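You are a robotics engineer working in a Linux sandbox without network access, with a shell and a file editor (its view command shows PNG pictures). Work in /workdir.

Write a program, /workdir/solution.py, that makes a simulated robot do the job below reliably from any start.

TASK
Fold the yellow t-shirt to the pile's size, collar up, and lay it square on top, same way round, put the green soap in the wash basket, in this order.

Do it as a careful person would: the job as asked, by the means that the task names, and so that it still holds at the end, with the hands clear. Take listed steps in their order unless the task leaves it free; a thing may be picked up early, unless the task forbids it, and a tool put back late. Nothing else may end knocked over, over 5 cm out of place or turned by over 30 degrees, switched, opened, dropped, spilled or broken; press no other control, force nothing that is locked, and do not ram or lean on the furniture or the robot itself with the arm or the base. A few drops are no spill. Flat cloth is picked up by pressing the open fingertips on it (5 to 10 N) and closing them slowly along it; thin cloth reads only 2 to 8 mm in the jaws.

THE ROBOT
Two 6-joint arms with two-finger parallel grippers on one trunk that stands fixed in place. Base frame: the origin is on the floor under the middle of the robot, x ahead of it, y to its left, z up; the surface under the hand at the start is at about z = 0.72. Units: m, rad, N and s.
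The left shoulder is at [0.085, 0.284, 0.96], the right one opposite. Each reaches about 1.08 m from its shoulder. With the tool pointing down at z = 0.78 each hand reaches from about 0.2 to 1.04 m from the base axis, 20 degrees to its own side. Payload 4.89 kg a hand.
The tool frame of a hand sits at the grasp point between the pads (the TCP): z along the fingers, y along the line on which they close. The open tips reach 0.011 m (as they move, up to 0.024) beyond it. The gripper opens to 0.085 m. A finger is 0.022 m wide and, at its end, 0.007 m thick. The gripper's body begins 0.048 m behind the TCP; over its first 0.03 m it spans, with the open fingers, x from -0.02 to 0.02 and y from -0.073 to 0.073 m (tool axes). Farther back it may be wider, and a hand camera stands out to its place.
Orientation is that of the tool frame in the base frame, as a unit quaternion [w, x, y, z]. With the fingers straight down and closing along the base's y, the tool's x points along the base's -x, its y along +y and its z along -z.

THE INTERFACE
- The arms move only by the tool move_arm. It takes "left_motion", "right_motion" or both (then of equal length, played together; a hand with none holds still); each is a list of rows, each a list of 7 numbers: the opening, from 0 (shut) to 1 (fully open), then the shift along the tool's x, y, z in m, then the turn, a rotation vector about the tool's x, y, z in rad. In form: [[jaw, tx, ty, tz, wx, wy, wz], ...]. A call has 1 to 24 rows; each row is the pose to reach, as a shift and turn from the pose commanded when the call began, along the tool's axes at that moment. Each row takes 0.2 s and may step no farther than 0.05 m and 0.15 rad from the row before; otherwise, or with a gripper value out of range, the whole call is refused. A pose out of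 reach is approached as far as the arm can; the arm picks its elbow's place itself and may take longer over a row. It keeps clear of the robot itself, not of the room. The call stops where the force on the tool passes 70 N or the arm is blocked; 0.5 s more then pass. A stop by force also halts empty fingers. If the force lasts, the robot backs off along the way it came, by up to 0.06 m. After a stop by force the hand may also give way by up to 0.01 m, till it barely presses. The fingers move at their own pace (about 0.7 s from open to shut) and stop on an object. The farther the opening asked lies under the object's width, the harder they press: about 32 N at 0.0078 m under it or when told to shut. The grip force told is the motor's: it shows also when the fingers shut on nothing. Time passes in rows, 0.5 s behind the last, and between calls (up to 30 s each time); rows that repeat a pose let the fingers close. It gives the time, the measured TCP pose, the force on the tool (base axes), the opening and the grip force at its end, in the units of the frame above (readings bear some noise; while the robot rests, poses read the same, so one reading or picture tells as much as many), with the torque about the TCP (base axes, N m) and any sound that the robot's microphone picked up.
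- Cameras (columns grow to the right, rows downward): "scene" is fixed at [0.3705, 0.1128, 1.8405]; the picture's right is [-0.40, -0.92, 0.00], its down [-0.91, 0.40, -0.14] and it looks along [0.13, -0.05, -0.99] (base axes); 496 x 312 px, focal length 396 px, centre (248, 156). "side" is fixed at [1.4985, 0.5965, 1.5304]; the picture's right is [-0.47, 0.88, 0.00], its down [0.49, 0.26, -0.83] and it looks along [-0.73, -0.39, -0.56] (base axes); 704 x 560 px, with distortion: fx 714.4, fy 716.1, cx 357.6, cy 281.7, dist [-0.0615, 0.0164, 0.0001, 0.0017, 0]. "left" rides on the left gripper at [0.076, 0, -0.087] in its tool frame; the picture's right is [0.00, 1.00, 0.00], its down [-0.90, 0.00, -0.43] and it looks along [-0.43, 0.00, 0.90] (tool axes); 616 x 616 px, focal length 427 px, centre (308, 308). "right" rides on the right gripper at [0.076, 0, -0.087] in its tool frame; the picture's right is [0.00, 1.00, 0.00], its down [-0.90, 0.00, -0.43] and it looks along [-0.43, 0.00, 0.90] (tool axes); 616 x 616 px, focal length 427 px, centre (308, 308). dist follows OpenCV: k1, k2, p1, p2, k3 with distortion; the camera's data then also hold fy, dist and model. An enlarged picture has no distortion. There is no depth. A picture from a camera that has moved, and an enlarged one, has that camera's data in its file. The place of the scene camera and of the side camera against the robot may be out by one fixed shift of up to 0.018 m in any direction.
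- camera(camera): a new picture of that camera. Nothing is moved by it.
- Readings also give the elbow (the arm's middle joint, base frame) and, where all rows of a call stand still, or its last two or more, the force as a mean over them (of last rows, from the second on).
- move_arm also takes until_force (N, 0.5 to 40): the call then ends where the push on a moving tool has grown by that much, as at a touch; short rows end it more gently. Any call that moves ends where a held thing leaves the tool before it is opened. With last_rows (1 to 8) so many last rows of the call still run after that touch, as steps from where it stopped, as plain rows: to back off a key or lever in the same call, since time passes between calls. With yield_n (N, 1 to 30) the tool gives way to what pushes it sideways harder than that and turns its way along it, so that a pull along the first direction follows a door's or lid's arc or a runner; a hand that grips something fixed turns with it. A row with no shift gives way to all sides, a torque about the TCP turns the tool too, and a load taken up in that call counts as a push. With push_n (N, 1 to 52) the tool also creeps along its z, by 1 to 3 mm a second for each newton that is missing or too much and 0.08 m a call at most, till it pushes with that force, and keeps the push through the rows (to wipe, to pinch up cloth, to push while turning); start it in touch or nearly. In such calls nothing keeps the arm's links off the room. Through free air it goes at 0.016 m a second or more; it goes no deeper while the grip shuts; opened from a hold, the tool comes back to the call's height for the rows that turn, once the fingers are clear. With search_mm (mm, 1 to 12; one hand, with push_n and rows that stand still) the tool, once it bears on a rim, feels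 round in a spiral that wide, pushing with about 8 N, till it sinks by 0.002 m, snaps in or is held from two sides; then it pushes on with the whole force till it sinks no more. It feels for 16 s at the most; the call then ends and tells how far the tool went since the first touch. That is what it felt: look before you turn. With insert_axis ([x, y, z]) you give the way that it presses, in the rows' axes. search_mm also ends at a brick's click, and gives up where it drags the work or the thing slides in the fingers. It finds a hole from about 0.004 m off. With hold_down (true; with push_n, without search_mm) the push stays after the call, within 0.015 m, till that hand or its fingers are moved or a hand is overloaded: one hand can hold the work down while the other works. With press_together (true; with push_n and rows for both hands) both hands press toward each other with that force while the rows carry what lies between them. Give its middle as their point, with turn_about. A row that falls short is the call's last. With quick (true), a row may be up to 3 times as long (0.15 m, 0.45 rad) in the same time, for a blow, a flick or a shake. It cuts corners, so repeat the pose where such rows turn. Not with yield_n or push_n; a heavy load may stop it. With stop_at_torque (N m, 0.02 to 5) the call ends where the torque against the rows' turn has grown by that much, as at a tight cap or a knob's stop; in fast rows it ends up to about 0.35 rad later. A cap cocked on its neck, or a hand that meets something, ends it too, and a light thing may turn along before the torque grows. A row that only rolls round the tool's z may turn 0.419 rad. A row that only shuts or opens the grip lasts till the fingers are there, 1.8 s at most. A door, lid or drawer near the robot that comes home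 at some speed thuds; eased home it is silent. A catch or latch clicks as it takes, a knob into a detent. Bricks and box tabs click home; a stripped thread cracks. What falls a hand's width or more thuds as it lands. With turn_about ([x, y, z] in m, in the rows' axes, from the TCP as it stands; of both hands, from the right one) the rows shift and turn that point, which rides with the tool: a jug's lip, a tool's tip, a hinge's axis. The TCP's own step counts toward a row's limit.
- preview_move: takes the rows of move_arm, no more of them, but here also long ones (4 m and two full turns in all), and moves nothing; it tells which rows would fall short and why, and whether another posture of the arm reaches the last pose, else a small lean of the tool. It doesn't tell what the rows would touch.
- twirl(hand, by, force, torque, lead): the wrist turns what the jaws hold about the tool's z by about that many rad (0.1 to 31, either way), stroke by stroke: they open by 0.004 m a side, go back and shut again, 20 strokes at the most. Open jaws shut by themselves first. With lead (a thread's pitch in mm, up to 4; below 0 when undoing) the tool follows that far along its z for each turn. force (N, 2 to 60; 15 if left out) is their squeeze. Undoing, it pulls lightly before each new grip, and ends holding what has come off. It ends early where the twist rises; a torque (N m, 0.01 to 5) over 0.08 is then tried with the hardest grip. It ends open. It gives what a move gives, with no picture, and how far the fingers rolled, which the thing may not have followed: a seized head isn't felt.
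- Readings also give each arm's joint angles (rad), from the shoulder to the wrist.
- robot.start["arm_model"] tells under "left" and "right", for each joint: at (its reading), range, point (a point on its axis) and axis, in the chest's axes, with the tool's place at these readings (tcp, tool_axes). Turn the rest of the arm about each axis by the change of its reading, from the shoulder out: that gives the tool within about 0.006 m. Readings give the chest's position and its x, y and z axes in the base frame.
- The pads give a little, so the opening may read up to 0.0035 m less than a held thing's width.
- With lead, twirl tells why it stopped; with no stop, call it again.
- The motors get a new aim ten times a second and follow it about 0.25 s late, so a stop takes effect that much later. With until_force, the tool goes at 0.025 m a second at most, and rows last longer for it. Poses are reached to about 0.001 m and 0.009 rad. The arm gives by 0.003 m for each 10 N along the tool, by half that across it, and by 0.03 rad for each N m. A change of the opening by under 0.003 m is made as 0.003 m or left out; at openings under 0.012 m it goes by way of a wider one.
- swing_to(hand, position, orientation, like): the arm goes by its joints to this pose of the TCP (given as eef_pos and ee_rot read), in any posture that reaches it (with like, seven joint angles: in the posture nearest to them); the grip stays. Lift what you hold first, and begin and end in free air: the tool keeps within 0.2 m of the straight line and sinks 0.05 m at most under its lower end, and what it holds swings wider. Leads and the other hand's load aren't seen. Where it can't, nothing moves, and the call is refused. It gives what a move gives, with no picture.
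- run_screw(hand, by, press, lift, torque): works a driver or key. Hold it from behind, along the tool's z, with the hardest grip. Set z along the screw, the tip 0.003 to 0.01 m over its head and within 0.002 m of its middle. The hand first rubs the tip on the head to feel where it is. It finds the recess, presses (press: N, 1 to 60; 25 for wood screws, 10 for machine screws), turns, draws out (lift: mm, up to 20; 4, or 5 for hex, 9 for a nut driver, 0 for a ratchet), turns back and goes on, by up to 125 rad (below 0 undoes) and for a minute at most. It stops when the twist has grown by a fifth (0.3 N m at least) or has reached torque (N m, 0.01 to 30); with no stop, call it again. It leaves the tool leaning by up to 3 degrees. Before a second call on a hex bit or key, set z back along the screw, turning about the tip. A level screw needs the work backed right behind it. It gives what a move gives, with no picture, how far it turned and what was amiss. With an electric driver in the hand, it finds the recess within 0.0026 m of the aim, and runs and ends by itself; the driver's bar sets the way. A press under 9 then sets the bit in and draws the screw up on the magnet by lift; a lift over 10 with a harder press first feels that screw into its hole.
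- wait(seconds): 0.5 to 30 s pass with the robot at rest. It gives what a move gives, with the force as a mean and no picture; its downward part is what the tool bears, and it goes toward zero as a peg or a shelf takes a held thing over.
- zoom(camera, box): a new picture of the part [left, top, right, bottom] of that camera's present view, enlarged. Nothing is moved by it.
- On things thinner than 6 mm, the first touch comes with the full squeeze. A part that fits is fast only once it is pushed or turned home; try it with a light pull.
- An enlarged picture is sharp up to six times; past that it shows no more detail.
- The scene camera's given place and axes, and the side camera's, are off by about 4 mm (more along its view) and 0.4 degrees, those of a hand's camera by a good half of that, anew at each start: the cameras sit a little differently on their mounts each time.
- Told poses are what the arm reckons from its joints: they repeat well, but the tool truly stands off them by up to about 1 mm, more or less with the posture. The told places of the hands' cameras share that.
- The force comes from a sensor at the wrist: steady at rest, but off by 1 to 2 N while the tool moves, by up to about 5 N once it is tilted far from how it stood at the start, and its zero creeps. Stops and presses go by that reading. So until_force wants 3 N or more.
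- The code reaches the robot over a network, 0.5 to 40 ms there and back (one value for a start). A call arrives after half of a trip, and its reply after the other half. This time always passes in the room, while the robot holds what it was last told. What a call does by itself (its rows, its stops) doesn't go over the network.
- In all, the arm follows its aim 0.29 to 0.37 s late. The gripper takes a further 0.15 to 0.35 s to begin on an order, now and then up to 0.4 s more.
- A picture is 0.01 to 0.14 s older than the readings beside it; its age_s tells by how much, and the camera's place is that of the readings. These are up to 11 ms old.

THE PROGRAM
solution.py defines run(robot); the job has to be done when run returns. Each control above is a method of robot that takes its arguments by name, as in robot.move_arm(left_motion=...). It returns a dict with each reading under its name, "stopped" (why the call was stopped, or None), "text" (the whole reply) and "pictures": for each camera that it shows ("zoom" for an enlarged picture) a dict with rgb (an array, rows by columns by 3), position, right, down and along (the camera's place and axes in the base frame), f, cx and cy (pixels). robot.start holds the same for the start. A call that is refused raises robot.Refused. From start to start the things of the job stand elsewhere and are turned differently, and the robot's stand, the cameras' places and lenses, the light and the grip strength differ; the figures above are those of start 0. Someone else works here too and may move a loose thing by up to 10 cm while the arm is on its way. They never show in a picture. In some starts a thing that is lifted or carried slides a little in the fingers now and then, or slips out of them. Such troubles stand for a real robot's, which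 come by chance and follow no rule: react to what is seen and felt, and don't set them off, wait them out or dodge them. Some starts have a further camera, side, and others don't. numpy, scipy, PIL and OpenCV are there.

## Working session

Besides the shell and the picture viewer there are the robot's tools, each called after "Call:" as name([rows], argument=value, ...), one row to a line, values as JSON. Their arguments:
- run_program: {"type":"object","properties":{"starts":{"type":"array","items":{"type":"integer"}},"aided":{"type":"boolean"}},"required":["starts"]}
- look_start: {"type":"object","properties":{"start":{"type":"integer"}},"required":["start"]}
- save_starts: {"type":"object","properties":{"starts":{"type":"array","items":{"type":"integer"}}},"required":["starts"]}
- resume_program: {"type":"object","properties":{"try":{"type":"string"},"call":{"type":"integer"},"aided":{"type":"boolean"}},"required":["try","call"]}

Start 0 reads:
time_s: 0.0
left_eef_pos: [0.649, 0.3907, 1.043]
left_ee_rot: [0.0, 0.001, 1.0, 0.0]
left_force: [0.0, 0.0, 0.0]
left_moment: [0.0, 0.0, 0.0]
left_opening: 0.0853
left_gripper_force: 0.0
left_joint angles: [-0.18, 0.22, 0.0, 1.581, 1.801, 1.571, -0.18]
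left_elbow: [0.1529, 0.43, 1.3751]
right_eef_pos: [0.6452, -0.1887, 1.0125]
right_ee_rot: [0.0, 0.0, 1.0, 0.0]
right_force: [0.0, 0.0, 0.0]
right_moment: [0.0, 0.0, 0.0]
right_opening: 0.0853
right_gripper_force: 0.0
right_joint angles: [0.162, 0.33, 0.0, 1.518, 1.848, 1.571, 0.162]
right_elbow: [0.195, -0.391, 1.3621]
chest position: [-0.0001, -0.0001, 0.9599]
chest axes: [[1.0, 0.0, 0.0], [0.0, 1.0, 0.0], [0.0, 0.0, 1.0]]
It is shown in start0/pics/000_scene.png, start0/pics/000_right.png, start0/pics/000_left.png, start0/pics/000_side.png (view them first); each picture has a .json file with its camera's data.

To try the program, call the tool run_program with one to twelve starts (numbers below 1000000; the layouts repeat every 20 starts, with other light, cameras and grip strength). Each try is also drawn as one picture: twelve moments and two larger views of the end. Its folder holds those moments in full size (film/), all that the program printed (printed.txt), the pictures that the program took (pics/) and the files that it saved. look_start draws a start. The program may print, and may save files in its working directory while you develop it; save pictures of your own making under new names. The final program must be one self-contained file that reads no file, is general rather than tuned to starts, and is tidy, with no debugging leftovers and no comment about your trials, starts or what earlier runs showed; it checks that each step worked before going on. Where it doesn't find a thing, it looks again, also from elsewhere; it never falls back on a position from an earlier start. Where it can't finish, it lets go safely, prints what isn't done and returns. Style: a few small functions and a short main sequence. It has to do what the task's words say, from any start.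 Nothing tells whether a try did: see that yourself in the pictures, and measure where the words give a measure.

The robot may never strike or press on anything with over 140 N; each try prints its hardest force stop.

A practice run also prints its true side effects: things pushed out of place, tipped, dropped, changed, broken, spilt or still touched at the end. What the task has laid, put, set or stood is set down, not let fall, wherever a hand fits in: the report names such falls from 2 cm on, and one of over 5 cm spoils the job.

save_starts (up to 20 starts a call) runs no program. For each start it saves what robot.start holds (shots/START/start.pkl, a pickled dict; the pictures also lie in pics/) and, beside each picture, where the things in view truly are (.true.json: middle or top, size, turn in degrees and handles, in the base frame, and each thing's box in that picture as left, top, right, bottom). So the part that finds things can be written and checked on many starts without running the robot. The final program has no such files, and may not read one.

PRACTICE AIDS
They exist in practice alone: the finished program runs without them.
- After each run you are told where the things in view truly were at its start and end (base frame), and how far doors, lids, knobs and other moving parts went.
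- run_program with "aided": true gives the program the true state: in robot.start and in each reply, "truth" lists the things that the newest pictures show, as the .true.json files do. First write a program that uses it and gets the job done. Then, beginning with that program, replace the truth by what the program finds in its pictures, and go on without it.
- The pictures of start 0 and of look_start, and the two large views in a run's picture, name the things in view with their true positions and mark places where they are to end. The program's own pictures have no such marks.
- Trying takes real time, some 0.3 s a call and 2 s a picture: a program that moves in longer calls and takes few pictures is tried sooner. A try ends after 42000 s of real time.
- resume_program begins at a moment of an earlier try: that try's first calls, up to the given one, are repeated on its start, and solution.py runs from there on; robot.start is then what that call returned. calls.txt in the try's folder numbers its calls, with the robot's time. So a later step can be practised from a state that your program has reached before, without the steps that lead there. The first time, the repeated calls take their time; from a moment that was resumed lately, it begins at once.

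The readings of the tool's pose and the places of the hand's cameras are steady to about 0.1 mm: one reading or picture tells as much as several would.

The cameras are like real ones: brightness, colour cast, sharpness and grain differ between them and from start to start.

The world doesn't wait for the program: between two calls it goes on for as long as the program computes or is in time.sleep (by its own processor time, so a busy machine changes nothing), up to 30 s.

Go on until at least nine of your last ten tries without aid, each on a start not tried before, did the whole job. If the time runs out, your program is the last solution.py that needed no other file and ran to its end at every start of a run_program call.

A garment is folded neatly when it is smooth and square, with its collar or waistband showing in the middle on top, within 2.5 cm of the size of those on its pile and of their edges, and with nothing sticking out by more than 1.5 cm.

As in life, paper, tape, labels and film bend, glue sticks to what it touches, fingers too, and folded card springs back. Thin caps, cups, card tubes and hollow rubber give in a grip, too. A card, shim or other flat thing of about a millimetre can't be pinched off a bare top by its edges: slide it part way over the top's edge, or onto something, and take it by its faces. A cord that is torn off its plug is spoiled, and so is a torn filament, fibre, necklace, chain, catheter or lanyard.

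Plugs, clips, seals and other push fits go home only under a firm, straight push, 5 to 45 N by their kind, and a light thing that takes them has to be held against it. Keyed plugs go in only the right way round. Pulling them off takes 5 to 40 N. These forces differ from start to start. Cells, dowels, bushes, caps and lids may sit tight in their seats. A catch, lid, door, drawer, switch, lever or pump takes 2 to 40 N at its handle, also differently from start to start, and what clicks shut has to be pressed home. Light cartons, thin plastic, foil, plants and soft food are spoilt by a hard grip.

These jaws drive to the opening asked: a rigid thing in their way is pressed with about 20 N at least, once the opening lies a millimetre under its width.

```bash
cd /workdir; ls -laR . | head -50; cat start0/pics/*.json; nproc; free -g; python3 -c "import numpy, scipy, cv2, PIL; print(numpy.__version__, scipy.__version__, cv2.__version__, PIL.__version__)"; python3 --version
```

```text
.:
total 16
drwxr-xr-x  4 agent agent 4096 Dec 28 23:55 .
drwxr-xr-x 22 root  root  4096 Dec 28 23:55 ..
drwxr-xr-x  2 agent agent 4096 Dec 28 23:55 pics
drwxr-xr-x  3 agent agent 4096 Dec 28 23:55 start0

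./pics:
total 8
drwxr-xr-x 2 agent agent 4096 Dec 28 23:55 .
drwxr-xr-x 4 agent agent 4096 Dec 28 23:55 ..

./start0:
total 12
drwxr-xr-x 3 agent agent 4096 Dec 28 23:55 .
drwxr-xr-x 4 agent agent 4096 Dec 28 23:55 ..
drwxr-xr-x 2 agent agent 4096 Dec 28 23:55 pics

./start0/pics:
total 1688
drwxr-xr-x 2 agent agent   4096 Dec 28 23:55 .
drwxr-xr-x 3 agent agent   4096 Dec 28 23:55 ..
-rw-r--r-- 1 agent agent    197 Jan  1  1970 000_left.json
-rw-r--r-- 1 agent agent 423632 Jan  1  1970 000_left.png
-rw-r--r-- 1 agent agent    196 Jan  1  1970 000_right.json
-rw-r--r-- 1 agent agent 451791 Jan  1  1970 000_right.png
-rw-r--r-- 1 agent agent    198 Jan  1  1970 000_scene.json
-rw-r--r-- 1 agent agent 264108 Jan  1  1970 000_scene.png
-rw-r--r-- 1 agent agent    275 Jan  1  1970 000_side.json
-rw-r--r-- 1 agent agent 553862 Jan  1  1970 000_side.png
{"position": [0.5732, 0.3908, 1.1299], "right": [0.0011, 1.0, -0.0004], "down": [0.9022, -0.0008, 0.4313], "along": [0.4313, -0.0009, -0.9022], "f": 427.4, "cx": 308.0, "cy": 308.0, "age_s": 0.032}{"position": [0.5691, -0.1884, 1.0998], "right": [0.0001, 1.0, -0.001], "down": [0.9021, 0.0004, 0.4315], "along": [0.4315, -0.0009, -0.9021], "f": 427.4, "cx": 308.0, "cy": 308.0, "age_s": 0.035}{"position": [0.3705, 0.1128, 1.8405], "right": [-0.4012, -0.916, 0.0], "down": [-0.9074, 0.3975, -0.1369], "along": [0.1254, -0.0549, -0.9906], "f": 395.5, "cx": 248.0, "cy": 156.0, "age_s": 0.091}{"position": [1.4985, 0.5965, 1.5304], "right": [-0.472, 0.8816, 0.0], "down": [0.4934, 0.2641, -0.8287], "along": [-0.7306, -0.3911, -0.5596], "f": 714.4, "cx": 357.6, "cy": 281.7, "fy": 716.1, "dist": [-0.0615, 0.0164, 0.0001, 0.0017, 0], "model": "radial", "age_s": 0.116}2
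               total        used        free      shared  buff/cache   available
Mem:               3           0           3           0           0           3
Swap:              0           0           0
2.3.5 1.16.1 4.12.0 12.3.0
Python 3.13.15
```

View /workdir/start0/pics/000_scene.png

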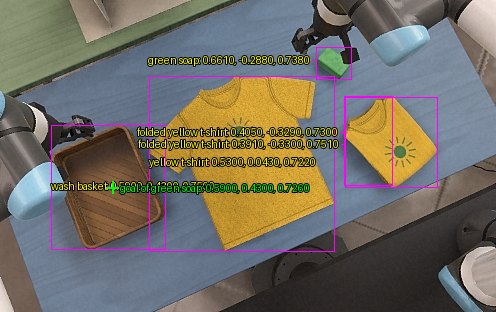

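View /workdir/start0/pics/000_side.png

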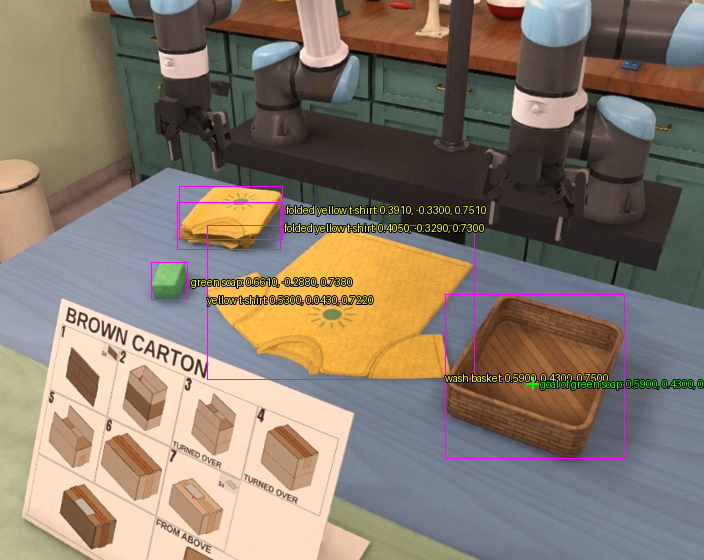

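View /workdir/start0/pics/000_left.png

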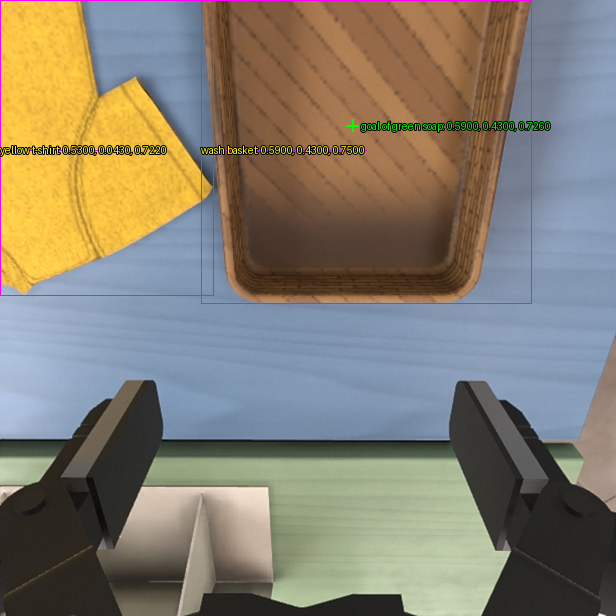

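View /workdir/start0/pics/000_right.png

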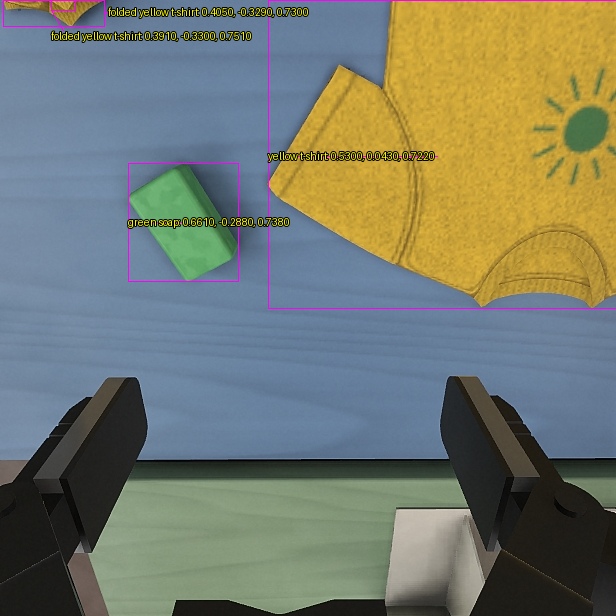

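Call:
save_starts(starts=[0,1,2,3,4,5,6,7,8,9,10,11,12,13,14,15,16,17,18,19])

```text
shots/0: start.pkl, pics/000_scene.true.json, pics/000_right.true.json, pics/000_left.true.json, pics/000_side.true.json
shots/1: start.pkl, pics/000_scene.true.json, pics/000_right.true.json, pics/000_left.true.json, pics/000_side.true.json
shots/2: start.pkl, pics/000_scene.true.json, pics/000_right.true.json, pics/000_left.true.json, pics/000_side.true.json
shots/3: start.pkl, pics/000_scene.true.json, pics/000_right.true.json, pics/000_left.true.json, pics/000_side.true.json
shots/4: start.pkl, pics/000_scene.true.json, pics/000_right.true.json, pics/000_left.true.json, pics/000_side.true.json
shots/5: start.pkl, pics/000_scene.true.json, pics/000_right.true.json, pics/000_left.true.json, pics/000_side.true.json
shots/6: start.pkl, pics/000_scene.true.json, pics/000_right.true.json, pics/000_left.true.json, pics/000_side.true.json
shots/7: start.pkl, pics/000_scene.true.json, pics/000_right.true.json, pics/000_left.true.json, pics/000_side.true.json
shots/8: start.pkl, pics/000_scene.true.json, pics/000_right.true.json, pics/000_left.true.json, pics/000_side.true.json
shots/9: start.pkl, pics/000_scene.true.json, pics/000_right.true.json, pics/000_left.true.json, pics/000_side.true.json
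shots/10: start.pkl, pics/000_scene.true.json, pics/000_right.true.json, pics/000_left.true.json, pics/000_side.true.json
shots/11: start.pkl, pics/000_scene.true.json, pics/000_right.true.json, pics/000_left.true.json, pics/000_side.true.json
shots/12: start.pkl, pics/000_scene.true.json, pics/000_right.true.json, pics/000_left.true.json, pics/000_side.true.json
shots/13: start.pkl, pics/000_scene.true.json, pics/000_right.true.json, pics/000_left.true.json, pics/000_side.true.json
shots/14: start.pkl, pics/000_scene.true.json, pics/000_right.true.json, pics/000_left.true.json, pics/000_side.true.json
shots/15: start.pkl, pics/000_scene.true.json, pics/000_right.true.json, pics/000_left.true.json, pics/000_side.true.json
shots/16: start.pkl, pics/000_scene.true.json, pics/000_right.true.json, pics/000_left.true.json, pics/000_side.true.json
shots/17: start.pkl, pics/000_scene.true.json, pics/000_right.true.json, pics/000_left.true.json, pics/000_side.true.json
shots/18: start.pkl, pics/000_scene.true.json, pics/000_right.true.json, pics/000_left.true.json, pics/000_side.true.json
shots/19: start.pkl, pics/000_scene.true.json, pics/000_right.true.json, pics/000_left.true.json, pics/000_side.true.json
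```

```bash
cd /workdir; ls shots/0 shots/0/pics; cat shots/0/pics/000_scene.true.json; echo; python3 -c "
import pickle
d=pickle.load(open('shots/0/start.pkl','rb'))
for k,v in d.items():
    if k=='pictures':
        for c,p in v.items(): print(c,{a:(b if a!='rgb' else b.shape) for a,b in p.items()})
    else: print(k,repr(v))
"
```

```text
shots/0:
pics
start.pkl

shots/0/pics:
000_left.json
000_left.png
000_left.true.json
000_right.json
000_right.png
000_right.true.json
000_scene.json
000_scene.png
000_scene.true.json
000_side.json
000_side.png
000_side.true.json
{"time_s": 0.0, "things": [{"name": "yellow t-shirt", "centre": [0.53, 0.043, 0.722], "corners": [[0.649, 0.293, 0.723], [0.302, 0.213, 0.722], [0.296, -0.119, 0.722], [0.64, -0.211, 0.723]], "top_z": 0.729, "own_corners": [[0.302, 0.213, 0.722], [0.296, -0.119, 0.722], [0.64, -0.211, 0.723], [0.649, 0.293, 0.723]], "lies_open": 1.0, "neck": [0.733, 0.039, 0.722], "box": [149, 76, 334, 251]}, {"name": "green soap", "centre": [0.661, -0.288, 0.738], "size": [0.085, 0.05, 0.036], "yaw": -152.0, "tilt": 0, "foot_top_z": [0.72, 0.756], "box": [316, 47, 351, 79]}, {"name": "wash basket", "top": [0.59, 0.43, 0.726], "size": [0.19, 0.25], "yaw": -90.0}, {"name": "wash basket", "centre": [0.59, 0.43, 0.75], "size": [0.22, 0.28, 0.06], "yaw": -90.0, "tilt": 0, "foot_top_z": [0.72, 0.78], "box": [51, 125, 165, 249]}, {"name": "folded yellow t-shirt", "centre": [0.391, -0.33, 0.751], "size": [0.189, 0.229, 0.021], "yaw": -75.0, "tilt": 0, "foot_top_z": [0.741, 0.762], "box": [345, 97, 437, 187]}, {"name": "folded yellow t-shirt", "centre": [0.405, -0.329, 0.73], "size": [0.189, 0.229, 0.021], "yaw": -78.0, "tilt": 0, "foot_top_z": [0.718, 0.742], "box": [344, 96, 392, 185]}]}
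stopped None
text 'time_s: 0.0\nleft_eef_pos: [0.649, 0.3907, 1.043]\nleft_ee_rot: [0.0, 0.001, 1.0, 0.0]\nleft_force: [0.0, 0.0, 0.0]\nleft_moment: [0.0, 0.0, 0.0]\nleft_opening: 0.0853\nleft_gripper_force: 0.0\nleft_joint angles: [-0.18, 0.22, 0.0, 1.581, 1.801, 1.571, -0.18]\nleft_elbow: [0.1529, 0.43, 1.3751]\nright_eef_pos: [0.6452, -0.1887, 1.0125]\nright_ee_rot: [0.0, 0.0, 1.0, 0.0]\nright_force: [0.0, 0.0, 0.0]\nright_moment: [0.0, 0.0, 0.0]\nright_opening: 0.0853\nright_gripper_force: 0.0\nright_joint angles: [0.162, 0.33, 0.0, 1.518, 1.848, 1.571, 0.162]\nright_elbow: [0.195, -0.391, 1.3621]\nchest position: [-0.0001, -0.0001, 0.9599]\nchest axes: [[1.0, 0.0, 0.0], [0.0, 1.0, 0.0], [0.0, 0.0, 1.0]]'
time_s 0.0
left_eef_pos [0.649, 0.3907, 1.043]
left_ee_rot [0.0, 0.001, 1.0, 0.0]
left_force [0.0, 0.0, 0.0]
left_moment [0.0, 0.0, 0.0]
left_opening 0.0853
left_gripper_force 0.0
left_joint angles [-0.18, 0.22, 0.0, 1.581, 1.801, 1.571, -0.18]
left_elbow [0.1529, 0.43, 1.3751]
right_eef_pos [0.6452, -0.1887, 1.0125]
right_ee_rot [0.0, 0.0, 1.0, 0.0]
right_force [0.0, 0.0, 0.0]
right_moment [0.0, 0.0, 0.0]
right_opening 0.0853
right_gripper_force 0.0
right_joint angles [0.162, 0.33, 0.0, 1.518, 1.848, 1.571, 0.162]
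right_elbow [0.195, -0.391, 1.3621]
chest position [-0.0001, -0.0001, 0.9599]
chest axes [[1.0, 0.0, 0.0], [0.0, 1.0, 0.0], [0.0, 0.0, 1.0]]
scene {'position': array([0.3705, 0.1128, 1.8405]), 'right': array([-0.4012, -0.916 ,  0.    ]), 'down': array([-0.9074,  0.3975, -0.1369]), 'along': array([ 0.1254, -0.0549, -0.9906]), 'f': 395.5, 'cx': 248.0, 'cy': 156.0, 'age_s': 0.091, 'rgb': (312, 496, 3)}
right {'position': array([ 0.5691, -0.1884,  1.0998]), 'right': array([ 1.e-04,  1.e+00, -1.e-03]), 'down': array([9.021e-01, 4.000e-04, 4.315e-01]), 'along': array([ 4.315e-01, -9.000e-04, -9.021e-01]), 'f': 427.4, 'cx': 308.0, 'cy': 308.0, 'age_s': 0.035, 'rgb': (616, 616, 3)}
left {'position': array([0.5732, 0.3908, 1.1299]), 'right': array([ 1.1e-03,  1.0e+00, -4.0e-04]), 'down': array([ 9.022e-01, -8.000e-04,  4.313e-01]), 'along': array([ 4.313e-01, -9.000e-04, -9.022e-01]), 'f': 427.4, 'cx': 308.0, 'cy': 308.0, 'age_s': 0.032, 'rgb': (616, 616, 3)}
side {'position': array([1.4985, 0.5965, 1.5304]), 'right': array([-0.472 ,  0.8816,  0.    ]), 'down': array([ 0.4934,  0.2641, -0.8287]), 'along': array([-0.7306, -0.3911, -0.5596]), 'f': 714.4, 'cx': 357.6, 'cy': 281.7, 'fy': 716.1, 'dist': array([-0.0615,  0.0164,  0.0001,  0.0017,  0.    ]), 'model': 'radial', 'age_s': 0.116, 'rgb': (560, 704, 3)}
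arm_model {'left': {'at': [-0.17942, 0.22009, 0.0, 1.58127, 1.80153, 1.57149, -0.18064], 'range': [[-2.96706, 2.96706], [-1.65806, 1.95477], [0.0, 0.0], [0.03491, 2.86234], [-1.15192, 4.76475], [-2.96706, 2.96706], [-3.05433, 3.05433]], 'point': [[0.06, 0.42, 0.0], [0.0846, 0.2842, 0.0], [0.0846, 0.2842, 0.0], [0.1526, 0.4297, 0.4147], [0.5281, 0.4978, 0.3251], [0.5507, 0.3728, 0.3251], [0.6491, 0.3908, 0.2252]], 'axis': [[0.0, 0.0, -1.0], [-0.1785, 0.9839, 0.0], [0.0, 0.0, 0.0], [-0.1785, 0.9839, 0.0], [0.1785, -0.9839, 0.0], [0.9839, 0.1785, 0.0002], [0.0, -0.0008, 1.0]], 'slides': [False, False, False, False, False, False, False], 'tcp': [0.6491, 0.3909, 0.0831], 'tool_axes': [[-1.0, 0.0011, 0.0], [0.0011, 1.0, 0.0008], [0.0, 0.0008, -1.0]]}, 'right': {'at': [0.16179, 0.32969, 0.0, 1.51913, 1.849, 1.57097, 0.16179], 'range': [[-2.96706, 2.96706], [-1.65806, 1.95477], [0.0, 0.0], [0.03491, 2.86234], [-1.15192, 4.76475], [-2.96706, 2.96706], [-3.05433, 3.05433]], 'point': [[0.06, -0.42, 0.0], [0.0378, -0.2838, 0.0], [0.0378, -0.2838, 0.0], [0.1947, -0.3909, 0.4021], [0.5667, -0.3302, 0.2945], [0.5463, -0.2049, 0.2945], [0.645, -0.1888, 0.1945]], 'axis': [[0.0, 0.0, 1.0], [-0.1611, 0.9869, 0.0], [0.0, 0.0, 0.0], [-0.1611, 0.9869, 0.0], [0.1611, -0.9869, 0.0], [-0.9869, -0.1611, -0.0001], [0.0001, -0.0001, -1.0]], 'slides': [False, False, False, False, False, False, False], 'tcp': [0.645, -0.1888, 0.0525], 'tool_axes': [[-1.0, 0.0001, -0.0001], [0.0001, 1.0, -0.0001], [0.0001, -0.0001, -1.0]]}}
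```

```bash
cd /workdir; mkdir -p dev; cat > dev/mont.py <<'E'
import pickle, numpy as np, cv2
for cam,w,h,nc in (('scene',496,312,3),('side',500,400,4)):
  for part in range(2):
    ims=[]
    for s in range(part*10,part*10+10):
        d=pickle.load(open(f'shots/{s}/start.pkl','rb'))
        p=d['pictures'].get(cam)
        im=np.zeros((h,w,3),np.uint8)
        if p is not None:
            r=p['rgb']; k=min(w/r.shape[1],h/r.shape[0]); r=cv2.resize(r,None,fx=k,fy=k,interpolation=cv2.INTER_AREA); im[:r.shape[0],:r.shape[1]]=r[:h,:w]
        cv2.putText(im,str(s),(5,25),0,0.9,(255,0,0),2)
        ims.append(im)
    while len(ims)%nc: ims.append(np.zeros((h,w,3),np.uint8))
    M=np.vstack([np.hstack(ims[i:i+nc]) for i in range(0,len(ims),nc)])
    cv2.imwrite(f'dev/m_{cam}{part}.png',M[...,::-1])
E
python3 dev/mont.py
```

```text
(no output)
```

View /workdir/dev/m_scene0.png

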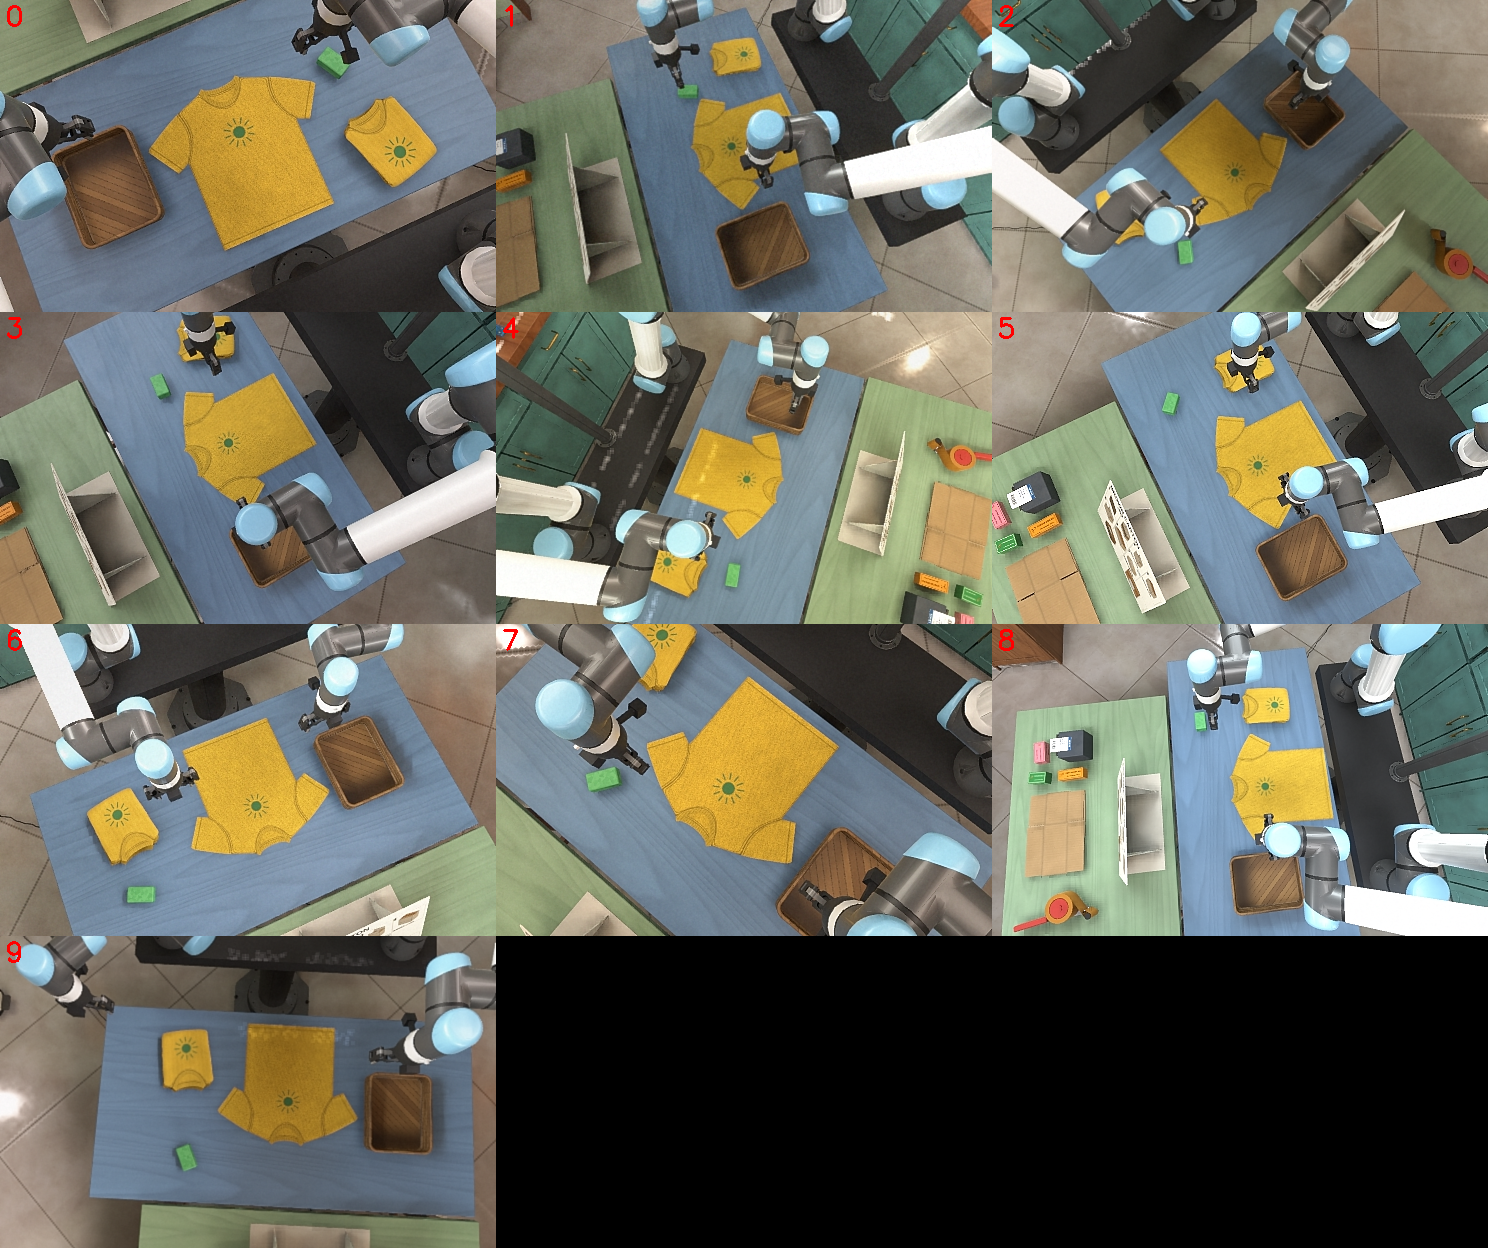

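View /workdir/dev/m_scene1.png

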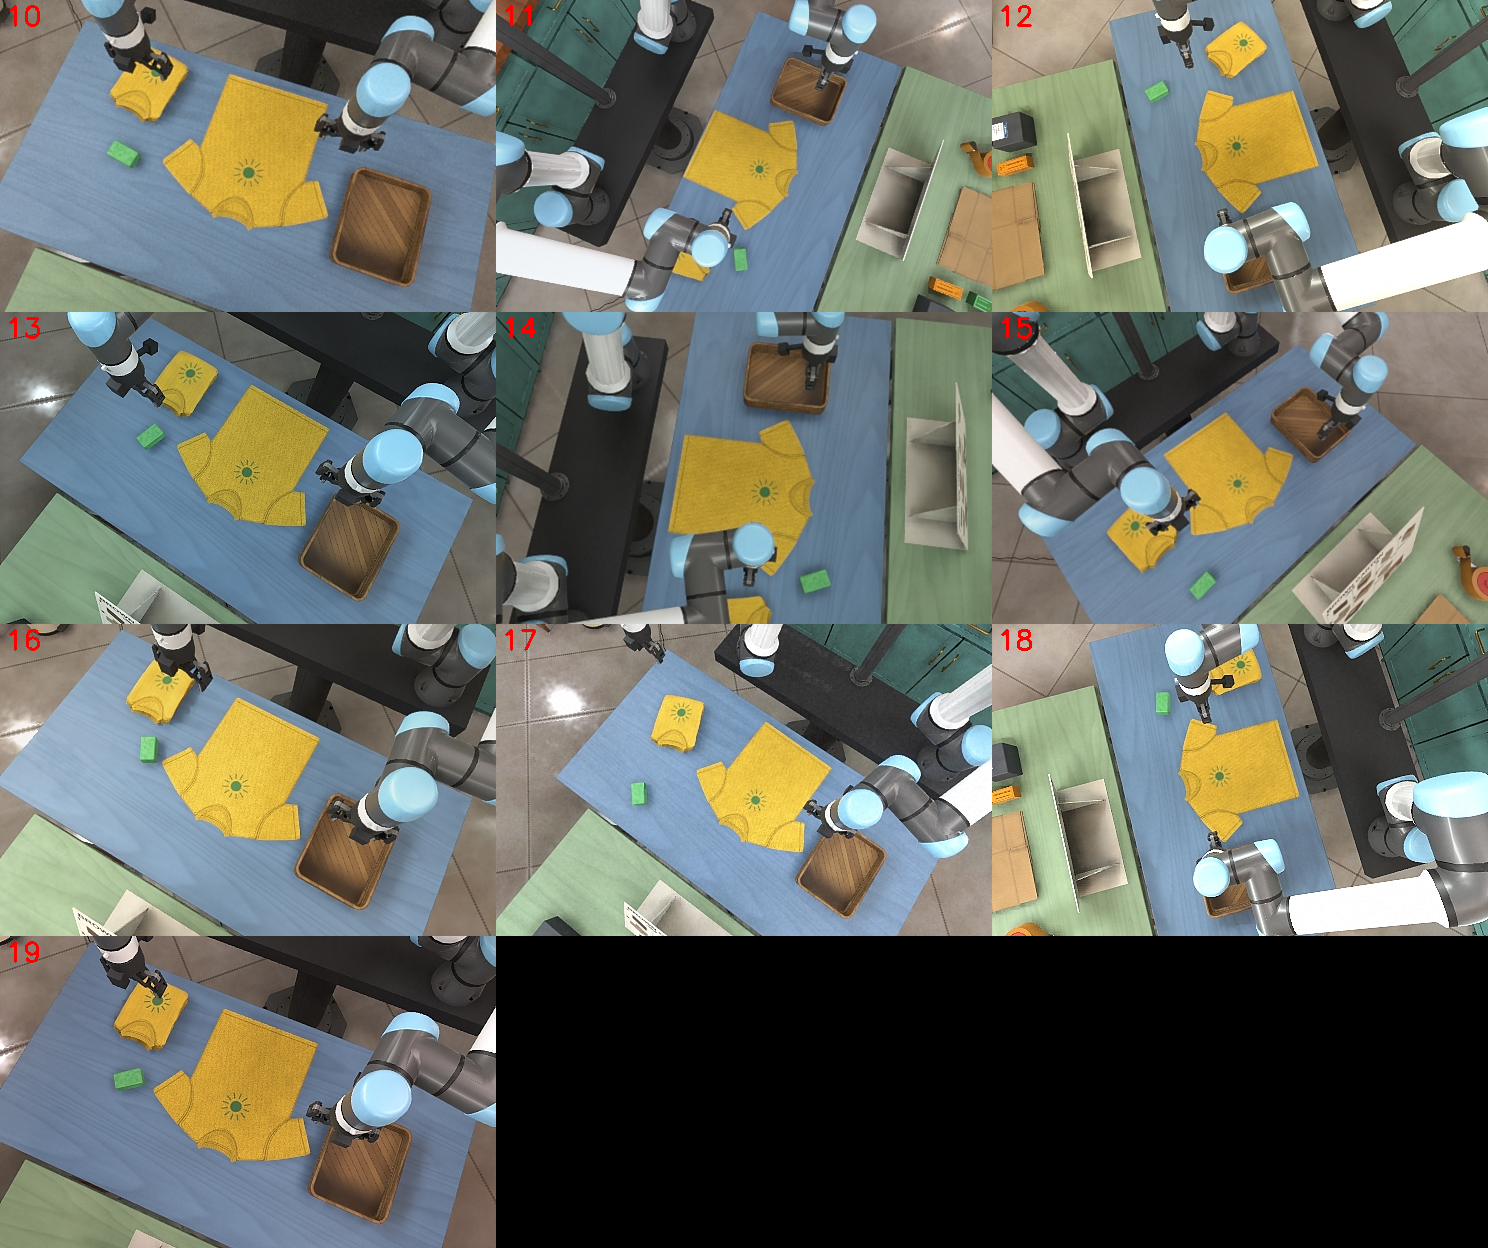

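```bash
cd /workdir; cat > dev/tr.py <<'E'
import json,pickle,numpy as np,glob
for s in range(20):
    d=pickle.load(open(f'shots/{s}/start.pkl','rb'))
    T={}
    for f in sorted(glob.glob(f'shots/{s}/pics/*.true.json')):
        for t in json.load(open(f))['things']:
            t.pop('box',None); T[json.dumps(t)]=t
    print('==',s,list(d['pictures']),d['left_eef_pos'],d['right_eef_pos'],d['chest position'], d['pictures']['scene']['rgb'].shape, d['pictures']['left']['rgb'].shape)
    for t in T.values():
        if 'own_corners' in t: print('  ',t['name'],t['centre'],[c[:2] for c in t['own_corners']],t['neck'][:2])
        elif 'centre' in t: print('  ',t['name'],t['centre'],t['size'],t['yaw'])
E
python3 dev/tr.py
```

```text
== 0 ['scene', 'right', 'left', 'side'] [0.649, 0.3907, 1.043] [0.6452, -0.1887, 1.0125] [-0.0001, -0.0001, 0.9599] (312, 496, 3) (616, 616, 3)
   yellow t-shirt [0.53, 0.043, 0.722] [[0.302, 0.213], [0.296, -0.119], [0.64, -0.211], [0.649, 0.293]] [0.733, 0.039]
   green soap [0.661, -0.288, 0.738] [0.085, 0.05, 0.036] -152.0
   wash basket [0.59, 0.43, 0.75] [0.22, 0.28, 0.06] -90.0
   folded yellow t-shirt [0.391, -0.33, 0.751] [0.189, 0.229, 0.021] -75.0
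   folded yellow t-shirt [0.405, -0.329, 0.73] [0.189, 0.229, 0.021] -78.0
== 1 ['scene', 'right', 'left', 'side'] [0.5324, 0.1754, 0.9763] [0.6702, -0.2465, 0.9605] [0.0001, 0.0, 0.96] (312, 496, 3) (616, 616, 3)
   yellow t-shirt [0.501, -0.02, 0.722] [[0.27, 0.147], [0.27, -0.186], [0.616, -0.272], [0.616, 0.232]] [0.704, -0.02]
   green soap [0.651, -0.326, 0.738] [0.085, 0.05, 0.036] -21.0
   wash basket [0.59, 0.38, 0.75] [0.22, 0.28, 0.06] -90.0
   folded yellow t-shirt [0.396, -0.424, 0.751] [0.189, 0.229, 0.021] -99.0
   folded yellow t-shirt [0.404, -0.438, 0.73] [0.189, 0.229, 0.021] -102.0
== 2 ['scene', 'right', 'left', 'side'] [0.6275, 0.3237, 0.9766] [0.6697, -0.2146, 0.9904] [-0.0002, -0.0, 0.9599] (312, 496, 3) (616, 616, 3)
   yellow t-shirt [0.584, -0.011, 0.722] [[0.347, 0.148], [0.358, -0.185], [0.707, -0.259], [0.69, 0.245]] [0.787, -0.004]
   green soap [0.747, -0.363, 0.738] [0.085, 0.05, 0.036] -34.0
   wash basket [0.64, 0.38, 0.75] [0.22, 0.28, 0.06] -90.0
   folded yellow t-shirt [0.465, -0.451, 0.751] [0.189, 0.229, 0.021] -113.0
   folded yellow t-shirt [0.47, -0.457, 0.73] [0.189, 0.229, 0.021] -115.0
== 3 ['scene', 'right', 'left', 'side'] [0.6904, 0.2851, 0.9685] [0.5655, -0.2155, 0.9595] [0.0002, -0.0001, 0.9599] (312, 496, 3) (616, 616, 3)
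   yellow t-shirt [0.563, -0.014, 0.722] [[0.333, 0.154], [0.33, -0.179], [0.676, -0.267], [0.68, 0.237]] [0.766, -0.015]
   green soap [0.743, -0.336, 0.738] [0.085, 0.05, 0.036] -96.0
   wash basket [0.64, 0.38, 0.75] [0.22, 0.28, 0.06] -90.0
   folded yellow t-shirt [0.498, -0.425, 0.751] [0.189, 0.229, 0.021] -113.0
   folded yellow t-shirt [0.503, -0.432, 0.73] [0.189, 0.229, 0.021] -116.0
== 4 ['scene', 'right', 'left', 'side'] [0.6489, 0.3516, 0.9632] [0.5133, -0.2244, 1.0108] [0.0, -0.0, 0.9598] (312, 496, 3) (616, 616, 3)
   yellow t-shirt [0.499, 0.043, 0.722] [[0.268, 0.21], [0.267, -0.123], [0.613, -0.21], [0.614, 0.295]] [0.702, 0.043]
   green soap [0.636, -0.355, 0.738] [0.085, 0.05, 0.036] -80.0
   wash basket [0.59, 0.43, 0.75] [0.22, 0.28, 0.06] -90.0
   folded yellow t-shirt [0.407, -0.399, 0.751] [0.189, 0.229, 0.021] -91.0
   folded yellow t-shirt [0.417, -0.409, 0.73] [0.189, 0.229, 0.021] -94.0
== 5 ['scene', 'right', 'left', 'side'] [0.6598, 0.1376, 1.002] [0.6107, -0.2752, 1.0469] [0.0001, 0.0001, 0.9601] (312, 496, 3) (616, 616, 3)
   yellow t-shirt [0.603, -0.056, 0.722] [[0.372, 0.111], [0.371, -0.222], [0.717, -0.309], [0.718, 0.196]] [0.806, -0.057]
   green soap [0.859, -0.45, 0.738] [0.085, 0.05, 0.036] 48.0
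   wash basket [0.69, 0.33, 0.75] [0.22, 0.28, 0.06] -90.0
   folded yellow t-shirt [0.514, -0.459, 0.751] [0.189, 0.229, 0.021] -91.0
   folded yellow t-shirt [0.525, -0.469, 0.73] [0.189, 0.229, 0.021] -94.0
== 6 ['scene', 'right', 'left', 'side'] [0.588, 0.1872, 1.0252] [0.6105, -0.2756, 1.0413] [0.0, -0.0, 0.96] (312, 496, 3) (616, 616, 3)
   yellow t-shirt [0.628, -0.055, 0.722] [[0.398, 0.114], [0.395, -0.219], [0.74, -0.309], [0.745, 0.196]] [0.831, -0.057]
   green soap [0.809, -0.52, 0.738] [0.085, 0.05, 0.036] -113.0
   wash basket [0.69, 0.33, 0.75] [0.22, 0.28, 0.06] -90.0
   folded yellow t-shirt [0.574, -0.497, 0.751] [0.189, 0.229, 0.021] -81.0
   folded yellow t-shirt [0.587, -0.498, 0.73] [0.189, 0.229, 0.021] -84.0
== 7 ['scene', 'right', 'left', 'side'] [0.5877, 0.2568, 1.0595] [0.6101, -0.2571, 0.9959] [0.0, 0.0, 0.9601] (312, 496, 3) (616, 616, 3)
   yellow t-shirt [0.451, -0.07, 0.722] [[0.22, 0.097], [0.22, -0.236], [0.566, -0.322], [0.566, 0.182]] [0.654, -0.07]
   green soap [0.708, -0.349, 0.738] [0.085, 0.05, 0.036] 144.0
   wash basket [0.54, 0.33, 0.75] [0.22, 0.28, 0.06] -90.0
   folded yellow t-shirt [0.331, -0.493, 0.751] [0.189, 0.229, 0.021] -80.0
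   folded yellow t-shirt [0.344, -0.493, 0.73] [0.189, 0.229, 0.021] -83.0
== 8 ['scene', 'right', 'left', 'side'] [0.5257, 0.194, 0.9691] [0.6699, -0.2595, 0.9916] [0.0001, 0.0001, 0.9601] (312, 496, 3) (616, 616, 3)
   yellow t-shirt [0.427, -0.014, 0.722] [[0.204, 0.163], [0.188, -0.17], [0.53, -0.272], [0.554, 0.232]] [0.63, -0.024]
   green soap [0.751, -0.361, 0.738] [0.085, 0.05, 0.036] 90.0
   wash basket [0.54, 0.38, 0.75] [0.22, 0.28, 0.06] -90.0
   folded yellow t-shirt [0.432, -0.402, 0.751] [0.189, 0.229, 0.021] -95.0
   folded yellow t-shirt [0.442, -0.415, 0.73] [0.189, 0.229, 0.021] -97.0
== 9 ['scene', 'right', 'left', 'side'] [0.5656, 0.2705, 1.056] [0.4345, -0.5905, 0.9656] [-0.0001, 0.0001, 0.9601] (312, 496, 3) (616, 616, 3)
   yellow t-shirt [0.608, 0.038, 0.722] [[0.377, 0.206], [0.376, -0.127], [0.722, -0.215], [0.724, 0.29]] [0.811, 0.037]
   green soap [0.887, -0.322, 0.738] [0.085, 0.05, 0.036] 24.0
   folded yellow t-shirt [0.533, -0.344, 0.751] [0.189, 0.229, 0.021] -82.0
   folded yellow t-shirt [0.546, -0.346, 0.73] [0.189, 0.229, 0.021] -85.0
   wash basket [0.69, 0.43, 0.75] [0.22, 0.28, 0.06] -90.0
== 10 ['scene', 'right', 'left', 'side'] [0.5744, 0.1837, 0.9891] [0.5656, -0.3066, 1.024] [-0.0, -0.0002, 0.96] (312, 496, 3) (616, 616, 3)
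   yellow t-shirt [0.601, -0.02, 0.722] [[0.37, 0.147], [0.37, -0.186], [0.716, -0.272], [0.716, 0.232]] [0.804, -0.02]
   green soap [0.73, -0.393, 0.738] [0.085, 0.05, 0.036] -100.0
   folded yellow t-shirt [0.492, -0.407, 0.751] [0.189, 0.229, 0.021] -101.0
   folded yellow t-shirt [0.5, -0.421, 0.73] [0.189, 0.229, 0.021] -103.0
   wash basket [0.69, 0.38, 0.75] [0.22, 0.28, 0.06] -90.0
== 11 ['scene', 'right', 'left', 'side'] [0.6946, 0.3362, 1.0189] [0.5809, -0.2699, 0.9824] [0.0001, -0.0, 0.96] (312, 496, 3) (616, 616, 3)
   yellow t-shirt [0.569, -0.014, 0.722] [[0.341, 0.156], [0.335, -0.177], [0.679, -0.268], [0.688, 0.236]] [0.772, -0.018]
   green soap [0.697, -0.388, 0.738] [0.085, 0.05, 0.036] -60.0
   wash basket [0.69, 0.38, 0.75] [0.22, 0.28, 0.06] -90.0
   folded yellow t-shirt [0.485, -0.448, 0.751] [0.189, 0.229, 0.021] -82.0
   folded yellow t-shirt [0.499, -0.45, 0.73] [0.189, 0.229, 0.021] -85.0
== 12 ['scene', 'right', 'left', 'side'] [0.7108, 0.3343, 1.013] [0.6948, -0.2295, 1.0252] [0.0, -0.0001, 0.96] (312, 496, 3) (616, 616, 3)
   yellow t-shirt [0.551, 0.03, 0.722] [[0.32, 0.197], [0.32, -0.136], [0.666, -0.222], [0.666, 0.282]] [0.754, 0.03]
   green soap [0.86, -0.274, 0.738] [0.085, 0.05, 0.036] -164.0
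   wash basket [0.64, 0.43, 0.75] [0.22, 0.28, 0.06] -90.0
   folded yellow t-shirt [0.501, -0.367, 0.751] [0.189, 0.229, 0.021] -65.0
   folded yellow t-shirt [0.514, -0.371, 0.73] [0.189, 0.229, 0.021] -67.0
== 13 ['scene', 'right', 'left', 'side'] [0.6397, 0.1827, 1.0566] [0.6917, -0.3618, 1.0514] [-0.0, 0.0, 0.9599] (312, 496, 3) (616, 616, 3)
   yellow t-shirt [0.601, -0.07, 0.722] [[0.37, 0.097], [0.37, -0.236], [0.716, -0.322], [0.716, 0.182]] [0.804, -0.07]
   green soap [0.733, -0.42, 0.738] [0.085, 0.05, 0.036] 163.0
   wash basket [0.69, 0.33, 0.75] [0.22, 0.28, 0.06] -90.0
   folded yellow t-shirt [0.505, -0.437, 0.751] [0.189, 0.229, 0.021] -89.0
   folded yellow t-shirt [0.516, -0.444, 0.73] [0.189, 0.229, 0.021] -92.0
== 14 ['scene', 'right', 'left', 'side'] [0.6399, 0.3675, 1.0153] [0.5404, -0.1491, 1.016] [0.0001, -0.0, 0.96] (312, 496, 3) (616, 616, 3)
   yellow t-shirt [0.501, 0.08, 0.722] [[0.27, 0.247], [0.27, -0.086], [0.616, -0.172], [0.616, 0.332]] [0.704, 0.08]
   green soap [0.739, -0.18, 0.738] [0.085, 0.05, 0.036] 24.0
   wash basket [0.59, 0.48, 0.75] [0.22, 0.28, 0.06] -90.0
   folded yellow t-shirt [0.513, -0.348, 0.751] [0.189, 0.229, 0.021] -80.0
   folded yellow t-shirt [0.526, -0.347, 0.73] [0.189, 0.229, 0.021] -83.0
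== 15 ['scene', 'right', 'left', 'side'] [0.6468, 0.298, 0.966] [0.5705, -0.2557, 1.0332] [-0.0, 0.0001, 0.9599] (312, 496, 3) (616, 616, 3)
   yellow t-shirt [0.476, -0.017, 0.722] [[0.25, 0.157], [0.239, -0.176], [0.582, -0.273], [0.598, 0.231]] [0.679, -0.024]
   green soap [0.741, -0.354, 0.738] [0.085, 0.05, 0.036] 94.0
   wash basket [0.54, 0.38, 0.75] [0.22, 0.28, 0.06] -90.0
   folded yellow t-shirt [0.461, -0.415, 0.751] [0.189, 0.229, 0.021] -82.0
   folded yellow t-shirt [0.474, -0.415, 0.73] [0.189, 0.229, 0.021] -84.0
== 16 ['scene', 'right', 'left', 'side'] [0.69, 0.3254, 1.0005] [0.5718, -0.1951, 1.0578] [-0.0001, 0.0001, 0.96] (312, 496, 3) (616, 616, 3)
   yellow t-shirt [0.612, -0.011, 0.722] [[0.382, 0.158], [0.379, -0.175], [0.724, -0.265], [0.729, 0.24]] [0.815, -0.013]
   green soap [0.705, -0.328, 0.738] [0.085, 0.05, 0.036] -149.0
   wash basket [0.69, 0.38, 0.75] [0.22, 0.28, 0.06] -90.0
   folded yellow t-shirt [0.497, -0.415, 0.751] [0.189, 0.229, 0.021] -87.0
   folded yellow t-shirt [0.509, -0.421, 0.73] [0.189, 0.229, 0.021] -90.0
== 17 ['scene', 'right', 'left', 'side'] [0.5406, 0.1492, 1.0142] [0.3866, -0.6486, 0.9589] [0.0, -0.0, 0.96] (312, 496, 3) (616, 616, 3)
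   yellow t-shirt [0.503, -0.061, 0.722] [[0.278, 0.114], [0.266, -0.219], [0.608, -0.318], [0.627, 0.187]] [0.706, -0.069]
   green soap [0.805, -0.446, 0.738] [0.085, 0.05, 0.036] -138.0
   folded yellow t-shirt [0.484, -0.501, 0.751] [0.189, 0.229, 0.021] -68.0
   folded yellow t-shirt [0.497, -0.503, 0.73] [0.189, 0.229, 0.021] -71.0
   wash basket [0.59, 0.33, 0.75] [0.22, 0.28, 0.06] -90.0
== 18 ['scene', 'right', 'left', 'side'] [0.6611, 0.2928, 0.9711] [0.5888, -0.1529, 1.0498] [-0.0001, 0.0001, 0.9601] (312, 496, 3) (616, 616, 3)
   yellow t-shirt [0.551, 0.03, 0.722] [[0.32, 0.197], [0.32, -0.136], [0.666, -0.222], [0.666, 0.282]] [0.754, 0.03]
   green soap [0.754, -0.318, 0.738] [0.085, 0.05, 0.036] -105.0
   wash basket [0.64, 0.43, 0.75] [0.22, 0.28, 0.06] -90.0
   folded yellow t-shirt [0.448, -0.385, 0.751] [0.189, 0.229, 0.021] -85.0
   folded yellow t-shirt [0.461, -0.389, 0.73] [0.189, 0.229, 0.021] -88.0
== 19 ['scene', 'right', 'left', 'side'] [0.6819, 0.1893, 1.0223] [0.5476, -0.3583, 1.0286] [-0.0001, 0.0, 0.96] (312, 496, 3) (616, 616, 3)
   yellow t-shirt [0.614, -0.067, 0.722] [[0.38, 0.096], [0.385, -0.237], [0.732, -0.318], [0.725, 0.187]] [0.817, -0.064]
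   green soap [0.726, -0.402, 0.738] [0.085, 0.05, 0.036] 127.0
   folded yellow t-shirt [0.498, -0.437, 0.751] [0.189, 0.229, 0.021] -91.0
   folded yellow t-shirt [0.509, -0.447, 0.73] [0.189, 0.229, 0.021] -94.0
   wash basket [0.69, 0.33, 0.75] [0.22, 0.28, 0.06] -90.0
```

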